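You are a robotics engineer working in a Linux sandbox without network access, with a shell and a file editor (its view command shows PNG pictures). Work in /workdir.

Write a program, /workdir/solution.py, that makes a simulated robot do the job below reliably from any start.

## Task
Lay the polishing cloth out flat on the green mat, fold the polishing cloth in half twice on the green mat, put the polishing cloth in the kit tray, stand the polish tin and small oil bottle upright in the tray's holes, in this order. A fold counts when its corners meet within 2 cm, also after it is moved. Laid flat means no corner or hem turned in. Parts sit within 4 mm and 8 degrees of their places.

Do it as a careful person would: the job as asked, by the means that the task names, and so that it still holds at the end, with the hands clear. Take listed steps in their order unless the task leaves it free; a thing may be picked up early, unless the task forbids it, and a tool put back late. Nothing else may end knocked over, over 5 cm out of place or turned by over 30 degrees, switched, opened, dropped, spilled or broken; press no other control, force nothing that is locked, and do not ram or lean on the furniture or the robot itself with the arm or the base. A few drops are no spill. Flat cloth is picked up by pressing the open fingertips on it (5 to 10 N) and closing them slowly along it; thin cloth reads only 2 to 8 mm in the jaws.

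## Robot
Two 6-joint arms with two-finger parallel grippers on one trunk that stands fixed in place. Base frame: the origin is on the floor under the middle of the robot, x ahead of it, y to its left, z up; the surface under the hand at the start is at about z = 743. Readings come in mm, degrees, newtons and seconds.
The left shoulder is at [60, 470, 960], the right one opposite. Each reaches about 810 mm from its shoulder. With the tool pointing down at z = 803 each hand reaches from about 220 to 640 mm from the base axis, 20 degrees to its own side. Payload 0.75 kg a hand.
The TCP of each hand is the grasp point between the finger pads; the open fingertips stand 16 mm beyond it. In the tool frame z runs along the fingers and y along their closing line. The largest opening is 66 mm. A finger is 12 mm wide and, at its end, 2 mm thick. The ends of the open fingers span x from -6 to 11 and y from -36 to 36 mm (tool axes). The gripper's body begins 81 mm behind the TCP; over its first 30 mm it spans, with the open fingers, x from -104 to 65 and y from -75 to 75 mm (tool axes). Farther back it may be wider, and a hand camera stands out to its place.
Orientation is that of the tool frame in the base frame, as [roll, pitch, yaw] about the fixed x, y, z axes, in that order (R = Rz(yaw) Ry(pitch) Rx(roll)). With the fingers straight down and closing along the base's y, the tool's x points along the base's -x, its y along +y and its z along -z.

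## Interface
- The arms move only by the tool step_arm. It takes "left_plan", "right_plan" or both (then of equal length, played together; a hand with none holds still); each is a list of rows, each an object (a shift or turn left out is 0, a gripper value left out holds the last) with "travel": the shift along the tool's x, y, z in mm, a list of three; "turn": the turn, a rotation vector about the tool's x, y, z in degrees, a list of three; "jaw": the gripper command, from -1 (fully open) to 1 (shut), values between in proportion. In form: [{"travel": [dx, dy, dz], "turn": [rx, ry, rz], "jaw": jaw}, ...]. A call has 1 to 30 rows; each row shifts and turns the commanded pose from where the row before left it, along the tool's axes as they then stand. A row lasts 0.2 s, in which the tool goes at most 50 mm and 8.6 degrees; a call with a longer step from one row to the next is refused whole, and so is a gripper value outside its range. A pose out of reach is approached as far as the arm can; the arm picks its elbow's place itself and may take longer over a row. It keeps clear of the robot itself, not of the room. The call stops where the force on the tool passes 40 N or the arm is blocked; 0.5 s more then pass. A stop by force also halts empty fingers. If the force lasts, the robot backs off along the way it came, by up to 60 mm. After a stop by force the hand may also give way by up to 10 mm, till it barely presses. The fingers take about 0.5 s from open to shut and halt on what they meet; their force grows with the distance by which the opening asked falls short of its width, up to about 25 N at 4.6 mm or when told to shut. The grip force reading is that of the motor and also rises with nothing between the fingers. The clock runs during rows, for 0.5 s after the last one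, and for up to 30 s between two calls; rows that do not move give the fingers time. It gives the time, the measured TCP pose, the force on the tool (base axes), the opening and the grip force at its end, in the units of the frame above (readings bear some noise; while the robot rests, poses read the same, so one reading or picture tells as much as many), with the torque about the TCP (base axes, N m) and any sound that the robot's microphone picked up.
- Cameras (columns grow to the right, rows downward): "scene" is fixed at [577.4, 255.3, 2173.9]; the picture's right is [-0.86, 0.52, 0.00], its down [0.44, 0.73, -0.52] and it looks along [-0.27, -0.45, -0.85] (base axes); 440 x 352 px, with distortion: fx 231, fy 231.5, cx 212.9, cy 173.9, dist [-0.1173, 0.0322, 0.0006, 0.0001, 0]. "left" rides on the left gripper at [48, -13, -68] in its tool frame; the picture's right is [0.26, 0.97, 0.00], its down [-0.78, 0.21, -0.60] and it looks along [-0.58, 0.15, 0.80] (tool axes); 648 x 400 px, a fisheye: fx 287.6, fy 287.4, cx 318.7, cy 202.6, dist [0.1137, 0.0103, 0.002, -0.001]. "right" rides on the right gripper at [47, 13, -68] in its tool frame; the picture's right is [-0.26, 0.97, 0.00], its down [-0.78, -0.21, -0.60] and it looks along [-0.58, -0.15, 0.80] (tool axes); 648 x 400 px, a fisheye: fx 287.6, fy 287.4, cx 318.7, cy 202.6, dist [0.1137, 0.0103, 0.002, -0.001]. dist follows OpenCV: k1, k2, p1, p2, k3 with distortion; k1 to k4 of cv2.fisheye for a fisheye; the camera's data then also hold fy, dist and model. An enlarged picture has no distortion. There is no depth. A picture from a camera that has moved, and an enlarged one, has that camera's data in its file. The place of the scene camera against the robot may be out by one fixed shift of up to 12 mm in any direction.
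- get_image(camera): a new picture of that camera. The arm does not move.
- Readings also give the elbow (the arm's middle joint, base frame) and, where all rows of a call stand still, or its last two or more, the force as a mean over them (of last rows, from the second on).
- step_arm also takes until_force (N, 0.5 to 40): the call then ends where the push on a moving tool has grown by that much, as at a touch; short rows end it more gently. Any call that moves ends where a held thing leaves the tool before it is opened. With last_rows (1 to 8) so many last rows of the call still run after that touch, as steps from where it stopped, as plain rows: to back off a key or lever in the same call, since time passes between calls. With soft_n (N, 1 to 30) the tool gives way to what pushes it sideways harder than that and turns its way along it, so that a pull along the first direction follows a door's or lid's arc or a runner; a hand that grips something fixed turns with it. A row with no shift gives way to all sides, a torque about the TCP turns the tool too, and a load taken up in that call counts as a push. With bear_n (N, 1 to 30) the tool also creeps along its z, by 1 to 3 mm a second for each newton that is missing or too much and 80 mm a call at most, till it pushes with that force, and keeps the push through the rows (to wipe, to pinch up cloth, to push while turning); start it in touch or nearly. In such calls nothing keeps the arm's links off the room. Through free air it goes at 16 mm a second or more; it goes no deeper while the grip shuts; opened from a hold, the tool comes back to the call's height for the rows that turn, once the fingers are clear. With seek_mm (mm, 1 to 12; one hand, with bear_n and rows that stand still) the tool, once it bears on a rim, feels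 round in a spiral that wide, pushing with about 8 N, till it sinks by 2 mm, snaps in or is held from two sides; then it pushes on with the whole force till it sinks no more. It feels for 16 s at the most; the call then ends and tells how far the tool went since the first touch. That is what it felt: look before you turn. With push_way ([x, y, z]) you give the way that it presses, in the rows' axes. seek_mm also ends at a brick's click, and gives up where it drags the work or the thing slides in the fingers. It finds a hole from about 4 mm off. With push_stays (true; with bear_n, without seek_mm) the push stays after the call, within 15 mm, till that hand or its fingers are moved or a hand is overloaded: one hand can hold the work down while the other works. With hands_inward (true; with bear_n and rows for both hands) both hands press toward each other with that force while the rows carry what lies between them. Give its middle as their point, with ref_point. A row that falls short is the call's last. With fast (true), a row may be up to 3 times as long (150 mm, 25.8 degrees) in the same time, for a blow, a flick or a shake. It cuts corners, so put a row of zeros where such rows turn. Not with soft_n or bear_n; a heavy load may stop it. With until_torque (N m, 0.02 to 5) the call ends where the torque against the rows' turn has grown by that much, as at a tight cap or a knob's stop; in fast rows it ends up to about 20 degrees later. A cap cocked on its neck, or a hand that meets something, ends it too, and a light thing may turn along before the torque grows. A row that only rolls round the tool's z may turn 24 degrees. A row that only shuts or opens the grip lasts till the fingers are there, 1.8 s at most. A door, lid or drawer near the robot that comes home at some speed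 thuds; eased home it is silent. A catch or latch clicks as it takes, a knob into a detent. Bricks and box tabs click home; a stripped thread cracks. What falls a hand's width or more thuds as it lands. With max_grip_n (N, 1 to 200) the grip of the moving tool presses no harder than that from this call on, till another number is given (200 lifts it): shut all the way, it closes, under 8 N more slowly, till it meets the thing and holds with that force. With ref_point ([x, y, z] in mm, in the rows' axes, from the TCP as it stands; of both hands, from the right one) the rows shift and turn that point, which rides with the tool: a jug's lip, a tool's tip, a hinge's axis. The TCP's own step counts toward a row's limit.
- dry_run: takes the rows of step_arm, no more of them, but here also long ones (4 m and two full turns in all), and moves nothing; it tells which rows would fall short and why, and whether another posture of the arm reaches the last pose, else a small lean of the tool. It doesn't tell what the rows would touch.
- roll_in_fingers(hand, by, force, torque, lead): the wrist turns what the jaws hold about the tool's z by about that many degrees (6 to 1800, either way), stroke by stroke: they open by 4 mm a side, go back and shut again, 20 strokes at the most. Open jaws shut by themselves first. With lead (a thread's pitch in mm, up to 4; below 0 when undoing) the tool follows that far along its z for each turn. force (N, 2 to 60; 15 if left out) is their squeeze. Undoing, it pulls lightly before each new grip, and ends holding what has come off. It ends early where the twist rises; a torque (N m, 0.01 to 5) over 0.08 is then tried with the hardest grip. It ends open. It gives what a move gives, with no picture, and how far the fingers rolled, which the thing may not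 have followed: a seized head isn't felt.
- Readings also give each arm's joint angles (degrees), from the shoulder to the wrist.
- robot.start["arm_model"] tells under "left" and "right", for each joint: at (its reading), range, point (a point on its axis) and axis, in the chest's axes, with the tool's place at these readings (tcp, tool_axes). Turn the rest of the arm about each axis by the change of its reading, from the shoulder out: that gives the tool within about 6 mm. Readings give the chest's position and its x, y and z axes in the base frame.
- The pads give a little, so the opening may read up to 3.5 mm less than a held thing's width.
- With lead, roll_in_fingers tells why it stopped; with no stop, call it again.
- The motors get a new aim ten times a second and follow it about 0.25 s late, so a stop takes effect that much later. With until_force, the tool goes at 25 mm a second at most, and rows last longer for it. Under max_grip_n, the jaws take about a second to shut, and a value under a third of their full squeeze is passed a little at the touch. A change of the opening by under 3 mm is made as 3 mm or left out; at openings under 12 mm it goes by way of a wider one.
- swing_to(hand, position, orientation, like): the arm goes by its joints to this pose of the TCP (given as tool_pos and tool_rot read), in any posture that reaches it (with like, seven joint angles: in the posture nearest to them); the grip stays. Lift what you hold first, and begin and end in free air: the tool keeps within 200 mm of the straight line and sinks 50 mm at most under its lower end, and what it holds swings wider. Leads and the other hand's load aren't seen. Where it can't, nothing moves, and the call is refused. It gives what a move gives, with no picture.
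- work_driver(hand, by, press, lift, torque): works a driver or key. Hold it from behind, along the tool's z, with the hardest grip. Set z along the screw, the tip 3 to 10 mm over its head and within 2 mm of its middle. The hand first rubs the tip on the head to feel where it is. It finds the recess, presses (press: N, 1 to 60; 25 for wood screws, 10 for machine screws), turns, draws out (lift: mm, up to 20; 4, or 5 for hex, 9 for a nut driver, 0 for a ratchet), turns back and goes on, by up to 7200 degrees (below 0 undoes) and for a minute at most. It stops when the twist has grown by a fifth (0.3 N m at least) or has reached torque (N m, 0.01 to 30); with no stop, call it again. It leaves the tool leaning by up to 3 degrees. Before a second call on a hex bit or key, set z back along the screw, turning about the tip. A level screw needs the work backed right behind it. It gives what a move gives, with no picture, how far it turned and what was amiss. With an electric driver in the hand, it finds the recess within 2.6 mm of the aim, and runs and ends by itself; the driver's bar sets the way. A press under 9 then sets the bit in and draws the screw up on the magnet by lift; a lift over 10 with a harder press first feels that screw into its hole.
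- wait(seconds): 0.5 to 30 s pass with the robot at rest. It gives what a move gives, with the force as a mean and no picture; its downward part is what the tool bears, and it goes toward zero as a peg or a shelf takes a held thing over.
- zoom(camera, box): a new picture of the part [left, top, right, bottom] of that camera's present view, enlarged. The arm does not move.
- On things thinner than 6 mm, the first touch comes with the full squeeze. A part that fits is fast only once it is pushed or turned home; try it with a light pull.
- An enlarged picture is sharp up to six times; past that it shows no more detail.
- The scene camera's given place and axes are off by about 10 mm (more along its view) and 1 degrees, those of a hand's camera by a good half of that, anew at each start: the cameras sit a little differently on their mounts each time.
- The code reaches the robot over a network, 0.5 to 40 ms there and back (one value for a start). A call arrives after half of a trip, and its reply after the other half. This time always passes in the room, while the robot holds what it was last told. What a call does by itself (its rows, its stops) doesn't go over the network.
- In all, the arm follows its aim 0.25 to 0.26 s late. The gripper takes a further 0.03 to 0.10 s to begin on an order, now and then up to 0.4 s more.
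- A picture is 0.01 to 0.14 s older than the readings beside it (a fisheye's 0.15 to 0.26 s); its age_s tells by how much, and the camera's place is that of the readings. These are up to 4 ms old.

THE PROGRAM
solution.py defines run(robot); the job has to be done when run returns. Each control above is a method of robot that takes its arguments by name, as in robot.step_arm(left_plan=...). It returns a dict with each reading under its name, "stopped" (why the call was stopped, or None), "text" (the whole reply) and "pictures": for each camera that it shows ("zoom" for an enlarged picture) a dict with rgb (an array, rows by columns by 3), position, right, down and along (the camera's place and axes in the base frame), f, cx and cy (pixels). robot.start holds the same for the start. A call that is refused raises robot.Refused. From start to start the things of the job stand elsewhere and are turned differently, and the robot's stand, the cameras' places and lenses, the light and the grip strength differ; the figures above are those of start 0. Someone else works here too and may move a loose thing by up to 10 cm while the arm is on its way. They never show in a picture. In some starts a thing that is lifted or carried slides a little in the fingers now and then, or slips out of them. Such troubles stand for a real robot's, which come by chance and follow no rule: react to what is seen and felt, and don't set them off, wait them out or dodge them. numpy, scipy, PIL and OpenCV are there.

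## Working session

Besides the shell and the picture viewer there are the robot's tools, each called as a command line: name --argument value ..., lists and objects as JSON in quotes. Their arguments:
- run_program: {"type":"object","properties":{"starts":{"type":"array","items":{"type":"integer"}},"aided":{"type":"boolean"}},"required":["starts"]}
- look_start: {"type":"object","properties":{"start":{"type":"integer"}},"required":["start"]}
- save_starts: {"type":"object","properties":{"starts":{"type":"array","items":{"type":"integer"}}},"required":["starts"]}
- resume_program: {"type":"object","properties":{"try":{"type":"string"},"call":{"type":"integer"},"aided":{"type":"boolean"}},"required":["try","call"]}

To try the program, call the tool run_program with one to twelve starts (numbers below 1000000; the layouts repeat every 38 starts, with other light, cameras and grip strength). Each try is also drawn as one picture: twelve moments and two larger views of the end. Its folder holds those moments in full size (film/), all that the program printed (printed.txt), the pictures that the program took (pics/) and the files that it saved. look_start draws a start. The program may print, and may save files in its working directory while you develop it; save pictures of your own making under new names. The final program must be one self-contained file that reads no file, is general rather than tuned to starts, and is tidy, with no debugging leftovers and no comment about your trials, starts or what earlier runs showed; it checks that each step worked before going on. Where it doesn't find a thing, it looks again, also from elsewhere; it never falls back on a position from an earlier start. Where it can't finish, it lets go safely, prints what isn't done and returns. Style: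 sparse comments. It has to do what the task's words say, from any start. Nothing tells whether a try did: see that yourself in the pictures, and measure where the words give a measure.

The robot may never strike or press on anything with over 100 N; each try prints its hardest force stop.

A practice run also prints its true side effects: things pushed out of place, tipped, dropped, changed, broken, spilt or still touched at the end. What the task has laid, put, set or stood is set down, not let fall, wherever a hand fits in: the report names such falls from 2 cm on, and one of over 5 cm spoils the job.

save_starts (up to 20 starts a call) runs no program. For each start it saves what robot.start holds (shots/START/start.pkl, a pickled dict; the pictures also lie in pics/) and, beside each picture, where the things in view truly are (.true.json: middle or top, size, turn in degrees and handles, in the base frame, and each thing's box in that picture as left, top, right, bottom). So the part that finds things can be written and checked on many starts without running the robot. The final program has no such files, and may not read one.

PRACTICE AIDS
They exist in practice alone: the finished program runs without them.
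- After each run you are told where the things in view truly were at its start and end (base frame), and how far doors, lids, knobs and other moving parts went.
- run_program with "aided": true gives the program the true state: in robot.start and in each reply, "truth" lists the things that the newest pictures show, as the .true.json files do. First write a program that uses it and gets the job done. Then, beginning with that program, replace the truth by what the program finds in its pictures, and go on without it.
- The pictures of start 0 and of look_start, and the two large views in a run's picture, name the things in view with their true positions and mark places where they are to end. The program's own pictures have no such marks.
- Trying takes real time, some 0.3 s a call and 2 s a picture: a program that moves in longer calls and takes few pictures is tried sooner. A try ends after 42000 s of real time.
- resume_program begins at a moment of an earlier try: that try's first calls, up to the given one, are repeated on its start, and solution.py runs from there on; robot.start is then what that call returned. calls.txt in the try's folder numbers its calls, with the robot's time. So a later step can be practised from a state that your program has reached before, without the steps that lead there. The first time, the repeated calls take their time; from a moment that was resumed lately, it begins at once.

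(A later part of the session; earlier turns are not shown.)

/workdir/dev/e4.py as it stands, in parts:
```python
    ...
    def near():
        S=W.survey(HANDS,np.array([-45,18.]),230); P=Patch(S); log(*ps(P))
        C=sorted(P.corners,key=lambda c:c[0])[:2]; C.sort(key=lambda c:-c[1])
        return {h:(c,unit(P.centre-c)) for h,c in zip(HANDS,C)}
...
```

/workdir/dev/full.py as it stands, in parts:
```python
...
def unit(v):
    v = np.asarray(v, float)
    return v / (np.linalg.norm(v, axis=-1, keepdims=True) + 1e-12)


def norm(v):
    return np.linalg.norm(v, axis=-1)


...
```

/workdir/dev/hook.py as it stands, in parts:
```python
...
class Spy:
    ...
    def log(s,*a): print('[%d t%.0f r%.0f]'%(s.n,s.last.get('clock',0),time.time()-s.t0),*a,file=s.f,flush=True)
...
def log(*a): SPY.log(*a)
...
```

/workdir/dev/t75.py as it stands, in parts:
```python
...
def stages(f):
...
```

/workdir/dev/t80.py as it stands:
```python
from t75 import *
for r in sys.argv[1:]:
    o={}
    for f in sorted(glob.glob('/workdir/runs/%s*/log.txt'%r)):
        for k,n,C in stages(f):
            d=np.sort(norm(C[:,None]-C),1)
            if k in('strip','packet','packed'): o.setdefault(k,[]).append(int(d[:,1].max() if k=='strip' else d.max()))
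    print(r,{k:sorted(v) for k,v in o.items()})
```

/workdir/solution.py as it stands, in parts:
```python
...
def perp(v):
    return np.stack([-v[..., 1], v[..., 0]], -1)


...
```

View /workdir/pics/a.png

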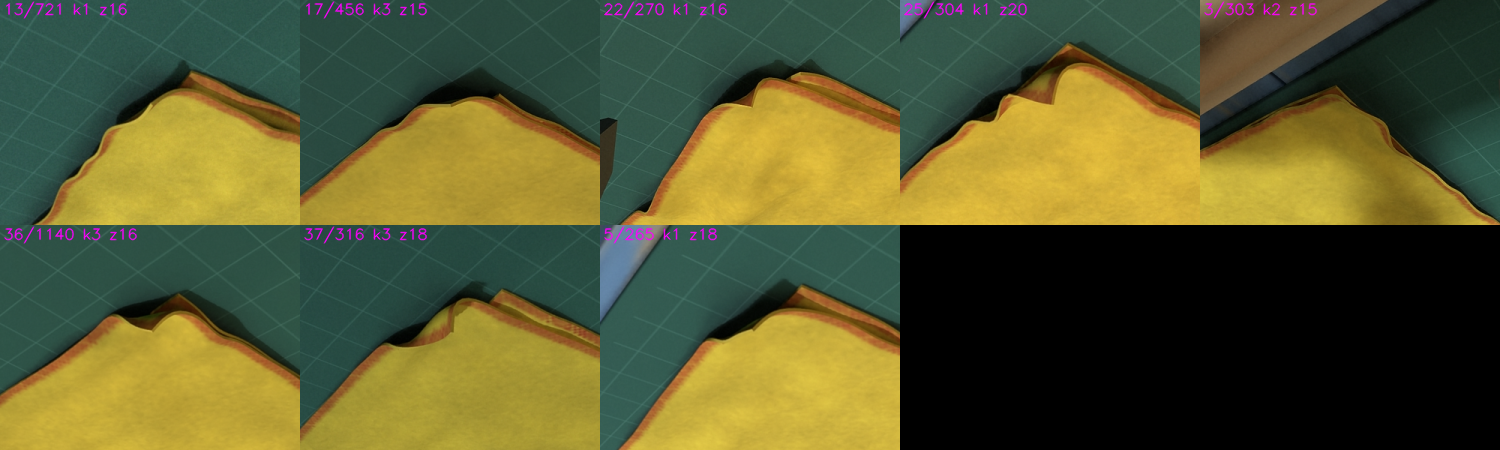

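```bash
cd /workdir/dev && cat > t102.py <<'E'
from t75 import *
for run in ('035','038','039','040','068','071','072','073','086','095','106'):
    X=[]
    for f in sorted(glob.glob('/workdir/runs/%s*/log.txt'%run)):
        S=[s for s in stages(f) if s[0] in('flat','strip')]
        for c,(a,b) in enumerate(zip(S,S[1:])):
            if (a[0],b[0])!=('flat','strip'): continue
            C0,C=a[2],b[2]; o=np.argsort(C0[:,0]); near,far=o[:2],o[2:]
            if norm(C[near]-C0[near]).mean()>norm(C[far]-C0[far]).mean(): near,far=far,near; print('near-fold',f[14:26])
            for k in far:
                j=near[np.argmin(abs(C0[near,1]-C0[k,1]))]; u=unit((C[j]-C[near.sum()-j])[:2]); X.append((k%2,C0[k,2],C[k,2],(C[k]-C[j])[:2]@u,c))
    X=np.array(X)
    if len(X): A=X[X[:,0]==1]; A=A[np.argsort(A[:,1])]; print(run,'odd z0:Z',' '.join('%d:%d%s'%(a[1],a[2],'*'*int(a[4]==0)) for a in A),'| even',np.sort(X[X[:,0]==0,2]).astype(int))
E
python3 t102.py 2>&1 | cut -c1-330 | head -30
```

```text
035 odd z0:Z 1:8 1:8 1:10 1:5 1:1* 2:1* 2:1* 3:2* 3:1* 5:1 6:1 8:1* 9:1 9:1 11:1* 14:1 | even [1 1 1 1 1 1 1 1 1 1 2 3 4 5 5 8]
038 odd z0:Z 1:1* 2:1* 2:2* 2:1 2:1 3:1 3:1* 7:7* 8:4 | even [1 1 1 1 2 2 2 3 4]
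near-fold 039_start10/
near-fold 039_start10/
near-fold 039_start11/
near-fold 039_start20/
near-fold 039_start20/
near-fold 039_start21/
near-fold 039_start26/
near-fold 039_start26/
near-fold 039_start3/l
039 odd z0:Z 1:7* 1:11* 1:9* 1:7 1:11 1:7* 1:7* 2:8 11:3* | even [ 1  2  7  7  7  7  9 10 15]
near-fold 040_start0/l
near-fold 040_start10/
near-fold 040_start10/
near-fold 040_start11/
near-fold 040_start20/
near-fold 040_start20/
near-fold 040_start21/
near-fold 040_start26/
near-fold 040_start28/
near-fold 040_start3/l
near-fold 040_start3/l
040 odd z0:Z 1:8* 1:7* 2:30* 2:4* 3:13 4:2* 4:10* 7:10 15:2* 17:3* 24:1 | even [ 3  3  5  5  6  7 13 14 15 17 25]
near-fold 068_start11/
near-fold 068_start25/
068 odd z0:Z 1:3* 1:18* 2:1* 2:3* 2:4* 3:13* 4:16* 8:11* 14:1* 22:22* | even [ 1  1  1  2  5  7  7  9 10 12]
071 odd z0:Z 1:5* 1:5* 1:2* 2:4* 2:4* 2:2* 2:4* 3:5* 3:5* 3:6* 3:4* | even [ 1  1  1  1  2  2  3  4  7  8 11]
072 odd z0:Z 1:8* 1:2* 1:8* 1:25* 2:6* 3:12* 3:9* | even [1 3 4 5 7 8 8]
073 odd z0:Z 1:17* 1:5* 1:20* 1:14* 1:3* 2:10* 2:18* 3:9* 3:17* 7:3* | even [ 4  5  6  8  8 10 12 14 19 22]
```

```bash
cd /workdir/dev; python3 t102.py 2>&1 | grep -v near-fold | cut -c1-400 | tail -3; for r in 071 072; do d=$(ls -d ../runs/${r}_* | head -1); echo == $r; grep -n "def fold" $d/solution.py; sed -n '/^@guarded/,$p' $d/solution.py | cut -c1-200| head -14; done; python3 t80.py 035 038 068 071 072 073
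```

```text
086 odd z0:Z 1:16 1:7 1:21* 1:15 1:13 1:12* 1:12* 1:12 1:20* 1:13 1:11 2:11* 2:14* 2:15* 5:12 5:5 6:5 6:9 6:7 6:8 8:9* 8:3* 8:10 9:16 11:13 13:3 18:8 | even [ 2  4  5  7  7  8  8  9 10 10 10 11 11 12 13 14 14 14 15 16 16 18 19 21 24 25 27]
095 odd z0:Z 1:20 1:3* 1:20 1:11 1:20* 1:12 1:15 1:12 1:5* 1:18 1:16* 1:19 1:24* 2:13 2:5* 2:9* 3:15 3:11* 3:8 4:11 5:6 5:3 5:19 6:2 6:7 7:7* 7:1* 7:1 8:16 17:3 | even [ 1  2  3  4  5  5  5  5  6  6  6  6  6  6  6  7  7  7  7  8  8  8  9 10 10 10 10 12 14 14]
106 odd z0:Z 1:16 1:16* 1:15 1:9* 1:16 1:1 1:14 1:5* 1:11 1:16 1:5 1:9 2:10 2:18* 2:18* 2:20* 3:20 3:9 3:11* 3:25 5:4* 5:6 6:8 6:3 6:3 6:1* 8:2* 10:2* 10:16 | even [ 1  1  1  1  2  2  2  2  2  3  3  4  4  4  5  5  5  5  6  6  6  7  8  8  9  9 10 10 15]
== 071
1340:    def fold(self, patch, fold):
@guarded
def run(robot):
    global SNAP
    SNAP=False
    rig=begin(robot); rig.calibrate(); true_things(rig); W=ClothWork(rig); W.TRIES=7; K=KitWork(rig); K.tray=frame([-40,-385,0])
    P=W.spread(); checkpoint(rig,'flat',P=P); SNAP=True
    if not W.attempt(W.fold,P,W.folds[0]): return
    P=W.survey(); checkpoint(rig,'strip',P=P)
    if not W.attempt(W.fold,P,W.folds[1]): return
    P=W.survey(); m=np.sign(W.folds[0].ahead[1]); c=P.corners[np.argmax(P.corners@[1,m])]-[8,8*m]; h=HANDS[int(m<0)]; rig.withdraw([OTHER[h]])
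    peek(rig,h,c,-70*m,25,220); peek(rig,h,c,-85*m,58); rig.withdraw()
    K.locate_tray(); checkpoint(rig,'packet',P=P,tray=K.tray)
    if P.area<.3*CLOTH**2 and W.attempt(W.pack,P,K.tray):
        well=apply(K.tray,WELL); P=Patch([ClothMap(rig.inspect('right',box_of(well,WELL_HALF)),well)]); checkpoint(rig,'packed',P=P,tray=K.tray)
== 072
1355:    def fold_over(self, patch):
1385:    def fold_hanging(self, patch):
@guarded
def run(robot):
    global SNAP
    SNAP=False
    rig=begin(robot); rig.calibrate(); true_things(rig); W=ClothWork(rig); W.TRIES=7; K=KitWork(rig); K.tray=frame([-40,-385,0])
    P=W.spread(); checkpoint(rig,'flat',P=P); SNAP=True
    if not W.attempt(W.fold_over,P): return
    P=W.survey(); checkpoint(rig,'strip',P=P)
    if not W.attempt(W.fold_hanging,P): return
    P=W.survey(); m=W.side; c=P.corners[np.argmax(P.corners@[1,m])]-[8,8*m]; h=HANDS[int(m<0)]; rig.withdraw([OTHER[h]])
    peek(rig,h,c,-70*m,25,220); peek(rig,h,c,-85*m,58); rig.withdraw()
    K.locate_tray(); checkpoint(rig,'packet',P=P,tray=K.tray)
    if P.area<.3*CLOTH**2 and W.attempt(W.pack,P,K.tray):
        well=apply(K.tray,WELL); P=Patch([ClothMap(rig.inspect('right',box_of(well,WELL_HALF)),well)]); checkpoint(rig,'packed',P=P,tray=K.tray)
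035 {'strip': [11, 17, 17, 18, 20, 22, 22, 22, 23, 25, 26, 27, 27, 40, 41, 42], 'packet': [59, 61, 63, 106, 137, 152, 163, 179, 182, 191, 194, 202, 205, 222, 247]}
038 {'strip': [14, 15, 16, 16, 17, 17, 19, 21, 26], 'packet': [56, 62, 65, 69, 80]}
068 {'strip': [17, 20, 21, 22, 26, 35, 44, 44, 47, 80], 'packet': [24, 27, 34, 43, 44, 46, 50, 53, 108], 'packed': [22, 23, 25, 29, 43, 47, 61, 110, 134]}
071 {'strip': [12, 16, 19, 21, 21, 21, 24, 24, 26, 29, 71], 'packet': [19, 19, 22, 36, 38, 41, 43, 48, 54], 'packed': [17, 18, 23, 34, 43, 48, 56, 67, 75]}
072 {'strip': [10, 14, 26, 35, 35, 42, 65], 'packet': [34, 190], 'packed': [31]}
073 {'strip': [13, 15, 17, 18, 22, 23, 27, 31, 38, 41], 'packet': [25, 28, 28, 31, 42, 45, 51], 'packed': [33, 34, 35, 38, 50, 53]}
```

```bash
cd /workdir/dev && d=$(ls -d ../runs/071_* | head -1); sed -n '/    def fold(self/,/    def pack/p' $d/solution.py; grep -n "Fold\b\|folds\b\|DESCENT\|Fold(" $d/solution.py | cut -c1-220 | head; cat > t103.py <<'E'
from t75 import *
for f in sorted(sum([glob.glob('/workdir/runs/%s*/log.txt'%r) for r in sys.argv[1:]],[])):
    S=[s for s in stages(f) if s[0] in('flat','strip')]
    for a,b in zip(S,S[1:]):
        if (a[0],b[0])!=('flat','strip'): continue
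        C0,C=a[2],b[2]; pairs=min([[(0,1),(3,2)],[(0,3),(1,2)]],key=lambda p:sum(norm(C[i]-C[j]) for i,j in p)); A,B=np.array(pairs).T
        if (C0[A]-C0[B]).sum(0)[:2]@[1,.01]<0: A,B=B,A
        o=np.argsort(-C0[A,1]); A,B=A[o],B[o]; u=unit((C[B[0]]-C[B[1]])[:2]); d=C[A]-C[B]
        print(f[14:26],'way',unit((C0[A]-C0[B]).sum(0)[:2]).round(1),'skew %3.0f'%(norm(C0[A[0]]-C0[B[1]])-norm(C0[A[1]]-C0[B[0]])),'z0',C0[B,2],'| far-near',' ; '.join('%3.0f %3.0f %3.0f'%(x[:2]@perp(u),x[:2]@u*s,x[2]) for x,s in zip(d,(1,-1))))
E
python3 t103.py 038 068 071
```

```text
    def fold(self, patch, fold):
        """Lifts the cloth by the ends of the crease, so that the halves hang side by side, and lays them down."""
        side = np.argmax(patch.inward[:, 0])
        lengthwise = perp(unit(patch.inward[side - 1] - patch.inward[side - 3]))
        middles = patch.middles - np.outer((patch.middles - patch.centre) @ lengthwise, lengthwise)
        edges, ways = ({hand: values[side - 2 + SIDE[hand]] for hand in HANDS} for values in (middles, patch.inward[:, None]))
        _, poses = self.pair_option({hand: (edges[hand] + self.CREASE_DEPTH * ways[hand][0], lengthwise,
                                            bearing(fold.ahead), SIDE[hand] * fold.tilts[hand]) for hand in HANDS})
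        if not poses or not self.pinch(poses, edges, ways, fold.gap, fold.hold, 3.5):
            return False
        first = self.bar
        grips = {hand: rot_z(-first[3]) @ T[:3, :3] for hand, T in poses.items()}
        free = MAT_HALF - 6 - fold.outline.max(0)
        centre = np.clip(self.rig.front + fold.place, -free, free)
        rows = [(*first[:2], 185, *first[3:])]
        rows += [(*centre + (short - CLOTH / 4 + 16) * fold.ahead, z, bearing(fold.ahead) + 90, first[4] + 1, -35)
                 for short, z in self.DESCENT]
        for leg in rows[:2]:
            if not self.carry(bar_poses(leg, grips), 90):
                return False
            self.rig.pause(1.0)
        if not self.carry(bar_poses(rows[2:], grips), 60):
            return False
        self.release(HANDS, -fold.ahead)
        self.extent = hull_of(centre + fold.outline, 20)
        return True

    def pack(self, patch, tray):
1055:class Fold:
1065:    """Looks at the cloth, spreads it, folds it and packs it."""
1074:    DESCENT = [(205, 180), (195, 160), (135, 125), (38, 30), (0, 11)]
1081:        self.folds = (Fold(31, 0, (-6, -18)[::side], (0.5, 1), (-20, -50 * side), 78 * side),
1082:                      Fold(60, 5.2, (36, 36), (0.5, 0.5), (0, 15 - 15 * side), 0))
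1356:                 for short, z in self.DESCENT]
1836:    if not W.attempt(W.fold,P,W.folds[0]): return
1838:    if not W.attempt(W.fold,P,W.folds[1]): return
1839:    P=W.survey(); m=np.sign(W.folds[0].ahead[1]); c=P.corners[np.argmax(P.corners@[1,m])]-[8,8*m]; h=HANDS[int(m<0)]; rig.withdraw([OTHER[h]])
038_start10/ way [1. 0.] skew  28 z0 [1. 1.] | far-near -11  11  -5 ;  15  -4  -2
038_start10/ way [ 1. -0.] skew  10 z0 [1. 4.] | far-near  -7  12  -5 ;   6   0 -11
038_start11/ way [ 1. -0.] skew  28 z0 [8. 1.] | far-near  -6  12  -8 ;   4  -6   1
038_start11/ way [1. 0.] skew  10 z0 [1. 2.] | far-near  -1   6  -6 ;  24   7 -10
038_start20/ way [1. 0.] skew  27 z0 [1. 6.] | far-near -10   9  -5 ;  15   0 -13
038_start20/ way [1.  0.1] skew  30 z0 [6. 1.] | far-near   1   6  -5 ;  10   6 -11
038_start25/ way [1. 0.] skew  23 z0 [13.  6.] | far-near   4   4   2 ;  21  -1   0
038_start28/ way [ 1. -0.] skew -19 z0 [7. 1.] | far-near   3  -5  -3 ; -11  12  -5
038_start28/ way [ 1. -0.] skew -18 z0 [6. 7.] | far-near  12  -6 -11 ;   1   1  -2
068_start0/l way [1.  0.1] skew  26 z0 [6. 4.] | far-near  -4   8   4 ;   6 -13  10
068_start10/ way [1.  0.1] skew  30 z0 [5. 1.] | far-near -31  21   1 ; -44 -10   0
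068_start11/ way [ 1.  -0.1] skew -28 z0 [16.  4.] | far-near   4 -22  28 ;   1   4  17
068_start2/l way [ 1.  -0.1] skew -34 z0 [3. 7.] | far-near -39 -16  21 ; -21   2   3
068_start20/ way [1.  0.1] skew  28 z0 [ 1. 10.] | far-near -14  17   4 ;  -2 -14   9
068_start21/ way [ 1. -0.] skew -21 z0 [4. 1.] | far-near  -5  -7   1 ; -12  16   2
068_start25/ way [1. 0.] skew  13 z0 [14.  2.] | far-near -41  16   9 ; -77 -26   2
068_start26/ way [ 1.  -0.1] skew -29 z0 [ 1. 11.] | far-near  -7 -11   2 ; -19  17   8
068_start3/l way [1. 0.] skew  20 z0 [1. 1.] | far-near -14  17  -2 ;  -2   4   4
068_start7/l way [1. 0.] skew  18 z0 [3. 1.] | far-near -40  19   8 ;  -2  -8   2
071_start0/l way [ 1. -0.] skew -15 z0 [3. 7.] | far-near  -1  -1   4 ; -21  -1   0
071_start10/ way [1. 0.] skew  31 z0 [1. 1.] | far-near -14  16   4 ;   2 -10   1
071_start11/ way [ 1. -0.] skew  24 z0 [1. 1.] | far-near  -7   2   3 ;  24   1  -5
071_start13/ way [1. 0.] skew  16 z0 [5. 5.] | far-near  -7   1   1 ;  11  -4  -3
071_start14/ way [1. 0.] skew  27 z0 [2. 6.] | far-near -11   9   3 ;  16  -2   4
071_start20/ way [1. 0.] skew  16 z0 [1. 2.] | far-near  -2  -4   2 ;  21  -0  -1
071_start21/ way [ 1.  -0.2] skew -26 z0 [11.  7.] | far-near  -3  -5   4 ; -15  19  -2
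071_start26/ way [ 1. -0.] skew -22 z0 [1. 8.] | far-near   8   1   3 ; -19  -1   0
071_start3/l way [1. 0.] skew  16 z0 [5. 1.] | far-near  -6  -6   0 ;  26   3   1
071_start7/l way [1. 0.] skew  21 z0 [3. 2.] | far-near -27 -11   0 ;  19   7   1
071_start8/l way [1. 0.] skew  14 z0 [5. 1.] | far-near -71   7   0 ;  26   6  -5
```

```bash
cd /workdir && wc -l src/* && ls runs | tail -3 && cat exp.sh build.sh && cat dev/hook.py
```

```text
  152 src/a_geometry.py
  185 src/b_arm.py
  172 src/c_view.py
  357 src/d_rig.py
  198 src/e_clothsight.py
  486 src/f_cloth.py
  107 src/g_kitsight.py
  178 src/h_kit.py
 1835 total
107_start37
107_start5
107_start9
#!/bin/bash
# exp.sh file: solution.py = parts + hooks + experiment
cd /workdir; ./build.sh && cat dev/full.py dev/hook.py $1 > solution.py && python3 -m py_compile solution.py
#!/bin/bash
# joins the parts into dev/full.py
cd /workdir
python3 - <<'P'
import glob
open('dev/full.py','w').write('\n\n'.join(open(f).read() for f in sorted(glob.glob('src/*.py'))))
P
python3 -m py_compile dev/full.py

# ======== development hooks (never part of the final program)
import pickle, time, os, sys, traceback
np.set_printoptions(precision=1,suppress=True,linewidth=200)
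class Spy:
    def __init__(s,robot):
        s.r=robot; s.start=robot.start; s.Refused=robot.Refused; s.last=dict(robot.start); s.n=0; s.f=open('log.txt','w'); s.t0=time.time(); s.rig=None; s.mat=None
        os.makedirs('v',exist_ok=True); s.note_truth(robot.start)
    def note_truth(s,r):
        for t in r.get('truth',[]):
            if t['name']=='green mat': s.mat=np.array(t['top'])
            if t['name']=='kit tray' and 'top' in t and s.mat is None: s.mat=np.array(t['top'])+[79,385,-2]
    def __getattr__(s,name):
        def f(**k):
            try: r=getattr(s.r,name)(**k)
            except s.Refused as e: s.log('STOP refused',name,e); raise
            s.n+=1; s.last.update(r); s.note_truth(r)
            if name in('get_image','zoom'): s.pic=list(r['pictures'].values())[0]
            if r.get('stopped'): s.log('STOP',name,r['stopped'][:60])
            if 'out of reach' in r.get('text',''): s.log('STOP short',r['text'].split('out of reach')[1][30:130])
            return r
        return f
    def log(s,*a): print('[%d t%.0f r%.0f]'%(s.n,s.last.get('clock',0),time.time()-s.t0),*a,file=s.f,flush=True)
    def truth(s,name='polishing cloth',key='own_corners'):
        for t in s.last.get('truth',[]):
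            if t['name']==name and key in t:
                v=np.array(t[key]); return v-s.mat if v.ndim and v.shape[-1]==3 and key!='size' else v
SPY=None
def log(*a): SPY.log(*a)
def _dump(kind,hand,view):
    p={k:v for k,v in SPY.pic.items() if k!='rgb'}
    cv2.imwrite('v/%04d_%s.png'%(SPY.n,hand),view.rgb[...,::-1])
    pickle.dump(dict(p=p,pose=view.pose,cast=view.cast,hand=hand,kind=kind,truth=SPY.last.get('truth'),mat=SPY.mat,arms={h:(a.pose,a.gap,a.eye) for h,a in SPY.rig.arms.items()},stack=[f.name for f in traceback.extract_stack()[-7:-2]]),open('v/%04d_%s.pkl'%(SPY.n,hand),'wb'))
_look,_zoom=Rig.look,Rig.zoom
def look_(self,hand,*a,**k):
    arm=self.arms[hand]; before=arm.pose@arm.eye; n=len(self.calibration.shots[hand]); tip=np.linalg.inv(arm.eye)
    v=_look(self,hand,*a,**k); _dump('look',hand,v)
    d=((v.pose-before)@tip)[:3,3]
    if VERB or norm(d)>3 and n>6: log('look',hand,'learnt' if len(self.calibration.shots[hand])>n else 'NOT learnt',d)
    return v
def zoom_(self,hand,*a,**k):
    v=_zoom(self,hand,*a,**k); _dump('zoom',hand,v); return v
Rig.look,Rig.zoom=look_,zoom_
VERB=False
def checkpoint(rig,tag,**extra):
    d={k:v for k,v in rig.__dict__.items() if k!='robot'}
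    pickle.dump((d,SPY.n,SPY.mat,SPY.start,extra),open('ck_%d.pkl'%SPY.n,'wb')); log('CHECKPOINT',tag)
def begin(robot,ck=None):
    global SPY
    SPY=Spy(robot)
    if ck is None: rig=Rig(SPY); extra={}
    else:
        d,SPY.n,SPY.mat,SPY.start,extra=_Un(open('/workdir/runs/'+ck,'rb')).load()
        rig=Rig.__new__(Rig); rig.__dict__.update(d); rig.robot=SPY
        for a in rig.arms.values():
            if not hasattr(a,'posture'): a.posture=list(robot.start.get(a.hand+'_joint angles',SPY.start[a.hand+'_joint angles']))
            if not hasattr(a,'low'): a.low=np.maximum(a.limits[:,0]+4,[-120,-30,32,-100,14,-168]); a.high=np.minimum(a.limits[:,1]-2,[120,70,165,100,124,168])
            if not hasattr(a,'bias'): a.bias=np.zeros(6); a.command=a.command-a.SAG*a.burden(a.goal); a.lead=np.sign(a.lead)
    SPY.rig=rig; SPY.extra=extra
    return rig
class _Un(pickle.Unpickler):
    def find_class(s,m,n): return globals()[n] if n in globals() and isinstance(globals()[n],type) and not m.startswith(('numpy','scipy')) else super().find_class(m,n)
import types as _t
_m=_t.ModuleType('devmod'); sys.modules['devmod']=_m
for _k,_v in list(globals().items()):
    if isinstance(_v,type) and _v.__module__==Rig.__module__ and _v is not Rig: _v.__module__='devmod'; setattr(_m,_k,_v)
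Rig.__module__='devmod'; _m.Rig=Rig
def snap(tag='',c=(0,0,60),half=(270,270,80)):
    """scene zoom for my own eyes"""
    p=SPY.start['pictures']['scene']; T=SPY.rig.arms['left'].base@camera_frame(p)
    u=Lens(p).pixels(apply(np.linalg.inv(T),np.array(c)+np.array(list(itertools.product((-1,1),repeat=3)))*half))
    m=u.mean(0); u=m+(u-m)*.72
    r=SPY.zoom(camera='scene',box=[int(x) for x in (*np.maximum(u.min(0),0),*np.minimum(u.max(0),[440,352]))])
    os.makedirs('s',exist_ok=True); cv2.imwrite('s/%04d_%s.png'%(SPY.n,tag),r['pictures']['zoom']['rgb'][...,::-1])
    t=SPY.truth()
    log('snap',tag,None if t is None else t.astype(int).tolist(),SPY.truth(key='lies_open'),'gaps',[a.gap for a in SPY.rig.arms.values()])
def true_things(rig):
    for t in SPY.start.get('truth',[]):
        if 'foot_top_z' in t and t['name'] in('polish tin','small oil bottle'): rig.things[t['name']]=((np.array(t['centre'])-SPY.mat)[:2],np.array(t['size'][:2])/2,t['foot_top_z'][1]-743)
    rig.things['tray']=(np.array([-40,-385.]),np.array([143,104.]),27)
def guarded(f):
    def run(robot):
        try: f(robot)
        except Exception as e:
            log(traceback.format_exc()); print('EXC',repr(e)[:200])
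    return run
def traced(cls,name,fmt=None):
    f=getattr(cls,name)
    def g(self,*a,**k):
        r=f(self,*a,**k); log('fold' if name[:4]=='fold' else name,fmt(self,r,*a) if fmt else r); return r
    setattr(cls,name,g)
def gaps_(): return [a.gap for a in SPY.rig.arms.values()]
def yt(T): return T[:3,3].astype(int).tolist(),int(bearing(-T[:2,0])),int(np.degrees(np.arccos(-T[2,2])))
traced(ClothWork,'pinch',lambda s,r,P,*a:(r,gaps_(),[(h[0],*yt(T)) for h,T in P.items()],'W'+''.join(str(len(w)) for w in a[1].values())))
traced(ClothWork,'lay_out',lambda s,r,*a:(r,int(a[-1]),int(s.bar[4]),gaps_()))
traced(ClothWork,'trail')
traced(Rig,'jaws',lambda s,r,H,*a:[(h[0],(s.arms[h].pose-s.arms[h].target)[:3,3],s.arms[h].force.round(),s.arms[h].gap,SPY.last[h+'_grip_force']) for h in H])
def ps(P): return 'u%.2f'%P.unevenness,P.sides.round(),'b',P.blunt.round(),'r%.0f s%.0f a%.2f k%.0f'%(P.ragged,P.stray,P.area/CLOTH**2,P.skew),(P.hemmed*100).round()
_send=Rig.send
def send_(self,joints,*a,**k):
    r=_send(self,joints,*a,**k)
    with open('send.pkl','ab') as f:
        for h in joints:
            m=self.arms[h]; pickle.dump(dict(n=SPY.n,h=h,cmd=m.command,q=m.joints,goal=m.goal,lead=m.lead,F=m.force,gap=m.gap,T=m.target,P=m.pose,stop=r,rows=np.array(joints[h]),by=[x.name for x in traceback.extract_stack()[-7:-1]]),f)
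    return r
Rig.send=send_
_pi=Patch.__init__
def pi_(s,*a,**k): _pi(s,*a,**k); t=SPY.truth(); s.sheets[0].view.rgb.shape[:2]!=(400,648) and log('patch',*ps(s),None if t is None else t.astype(int).tolist(),SPY.truth(key='lies_open'))
Patch.__init__=pi_
_rel=ClothWork.release
def rel_(s,hands,*a,**k):
    if SNAP:
        for h in hands: s.rig.look(h,False)
    return _rel(s,hands,*a,**k)
ClothWork.release=rel_; SNAP=True
_feas=Rig.feasible
def feas_(s,poses,slack=0.0):
    ok=_feas(s,poses,slack)
    if slack and not np.all(ok):
        J={h:s.arms[h].solve(T) for h,T in poses.items()}; i=np.argmin(ok)
        log('INFEASIBLE rows',np.flatnonzero(~ok),'of',len(ok),'apart %.0f'%s.apart(J).min(),[(h,T[i,:3,3],J[h][i],'m%.0f r%.0f'%(s.arms[h].margin(T).min(),s.room(h,J[h]).min())) for h,T in poses.items()])
    return ok
Rig.feasible=feas_
_cl=climb; QS=[0]
def climb(*a): r=_cl(*a); QS.append(round(float(r[1]),2)); return r
def tf(part):
    t=SPY.truth(part.name,'centre'); return None if t is None else (t-[0,0,part.height/2],SPY.truth(part.name,'tilt'))
traced(Part,'find',lambda s,r,*a:(s.name,r,QS[-1],tf(s)))
_ft=fit_tray
def fit_tray(*a): r=_ft(*a); log('tray',r[0][:2,3],'%.1f q%.2f'%(bearing(r[0][:2,0]),r[1])); return r
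traced(Rig,'settle',lambda s,r,h,T,*a:(s.arms[h].pose-T)[:3,3])
traced(Rig,'seek',lambda s,r,h:(s.arms[h].pose[:3,3],SPY.last['text'][:300]))
for _n in('grasp','carry','set_down','insert'): traced(KitWork,_n,lambda s,r,h,*a:(h,r,s.arms[h].gap,s.arms[h].pose[:3,3],s.arms[h].force))
traced(KitWork,'seated')
[traced(ClothWork,n,lambda s,r,*a:bool(r)) for n in('fold_over','fold_hanging')]; traced(ClothWork,'find_edge',lambda s,r,h,g,*w:(h,r-g)); traced(ClothWork,'pack',lambda s,r,*a:r)
traced(ClothWork,'unpack'); traced(ClothWork,'stroke')
import glob
def run_no(): return max(int(os.path.basename(d)[:3]) for d in glob.glob('/workdir/runs/[0-9]*') if os.path.exists(d+'/film.png'))+1
def peek(rig,hand,point,yaw,slant,dist=200,half=45):
    arm=rig.arms[hand]; point=at(point,3)
    for dy in (0,10,-10,20,-20,30,-30):
        for row in (90,60,120):
            T=rig.viewpoint(hand,point,dist,yaw+dy,slant,row)
            if rig.feasible({hand:T}) and T[2,3]>28:
                rig.swing({hand:T},{hand:FULL_GAP}); return rig.zoom(hand,rig.look(hand),np.vstack([ring_of(point,half,z) for z in(0,15)]))
    log('nopeek',yaw,slant)
_pause=Rig.pause
def pause_(s,t):
    _pause(s,t)
    if t==1.0 and 'truth' in SPY.start:
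        SPY.get_image(camera='scene'); C=SPY.truth(); l,r=(a.pose[:3,3] for a in s.arms.values()); b=unit((l-r)[:2])
        if C is not None: C=C-(l+r)/2; log('hang',np.c_[C[:,:2]@-perp(b),C[:,:2]@b,C[:,2]].round().astype(int).tolist(),'dz %.0f'%(l-r)[2],gaps_())
Rig.pause=pause_
_fe=fit_end
def fit_end(S,m,o,*w):
    r=_fe(S,m,o,*w); T=SPY.truth()
    if T is not None: T=T[np.argsort(-T[:,:2]@o)[:2]]; log('fit_end',r[0]-m,'%.0f'%wrap(bearing(r[1])-bearing(o)),'true',T[:,:2].mean(0)-r[0],'%.1f'%(wrap(2*(bearing(T[0]-T[1])+90-bearing(r[1])))/2))
    return r
def rebuild(robot,s):
    global SPY
    SPY=Spy(robot); SPY.start=pickle.load(open('/workdir/shots/%d/start.pkl'%s,'rb')); rig=SPY.rig=Rig(SPY); SPY.get_image(camera='scene'); rig.pause(.5); rig.anchor(HANDS)
    c=rig.calibration; c.state[:2]=(-SPY.mat[:2]-c.STAND[:2])/300; c.assign(c.state); rig.calibrate(); K=KitWork(rig); K.locate(TIN,BOTTLE); K.locate_tray(); return rig
_bo=ClothMap.border
def bo_(s,p,i,r):
    v=_bo(s,p,i,r)
    if r==40: log('shorts',None if v is None else round(3.5-v,1))
    return v
ClothMap.border=bo_
```

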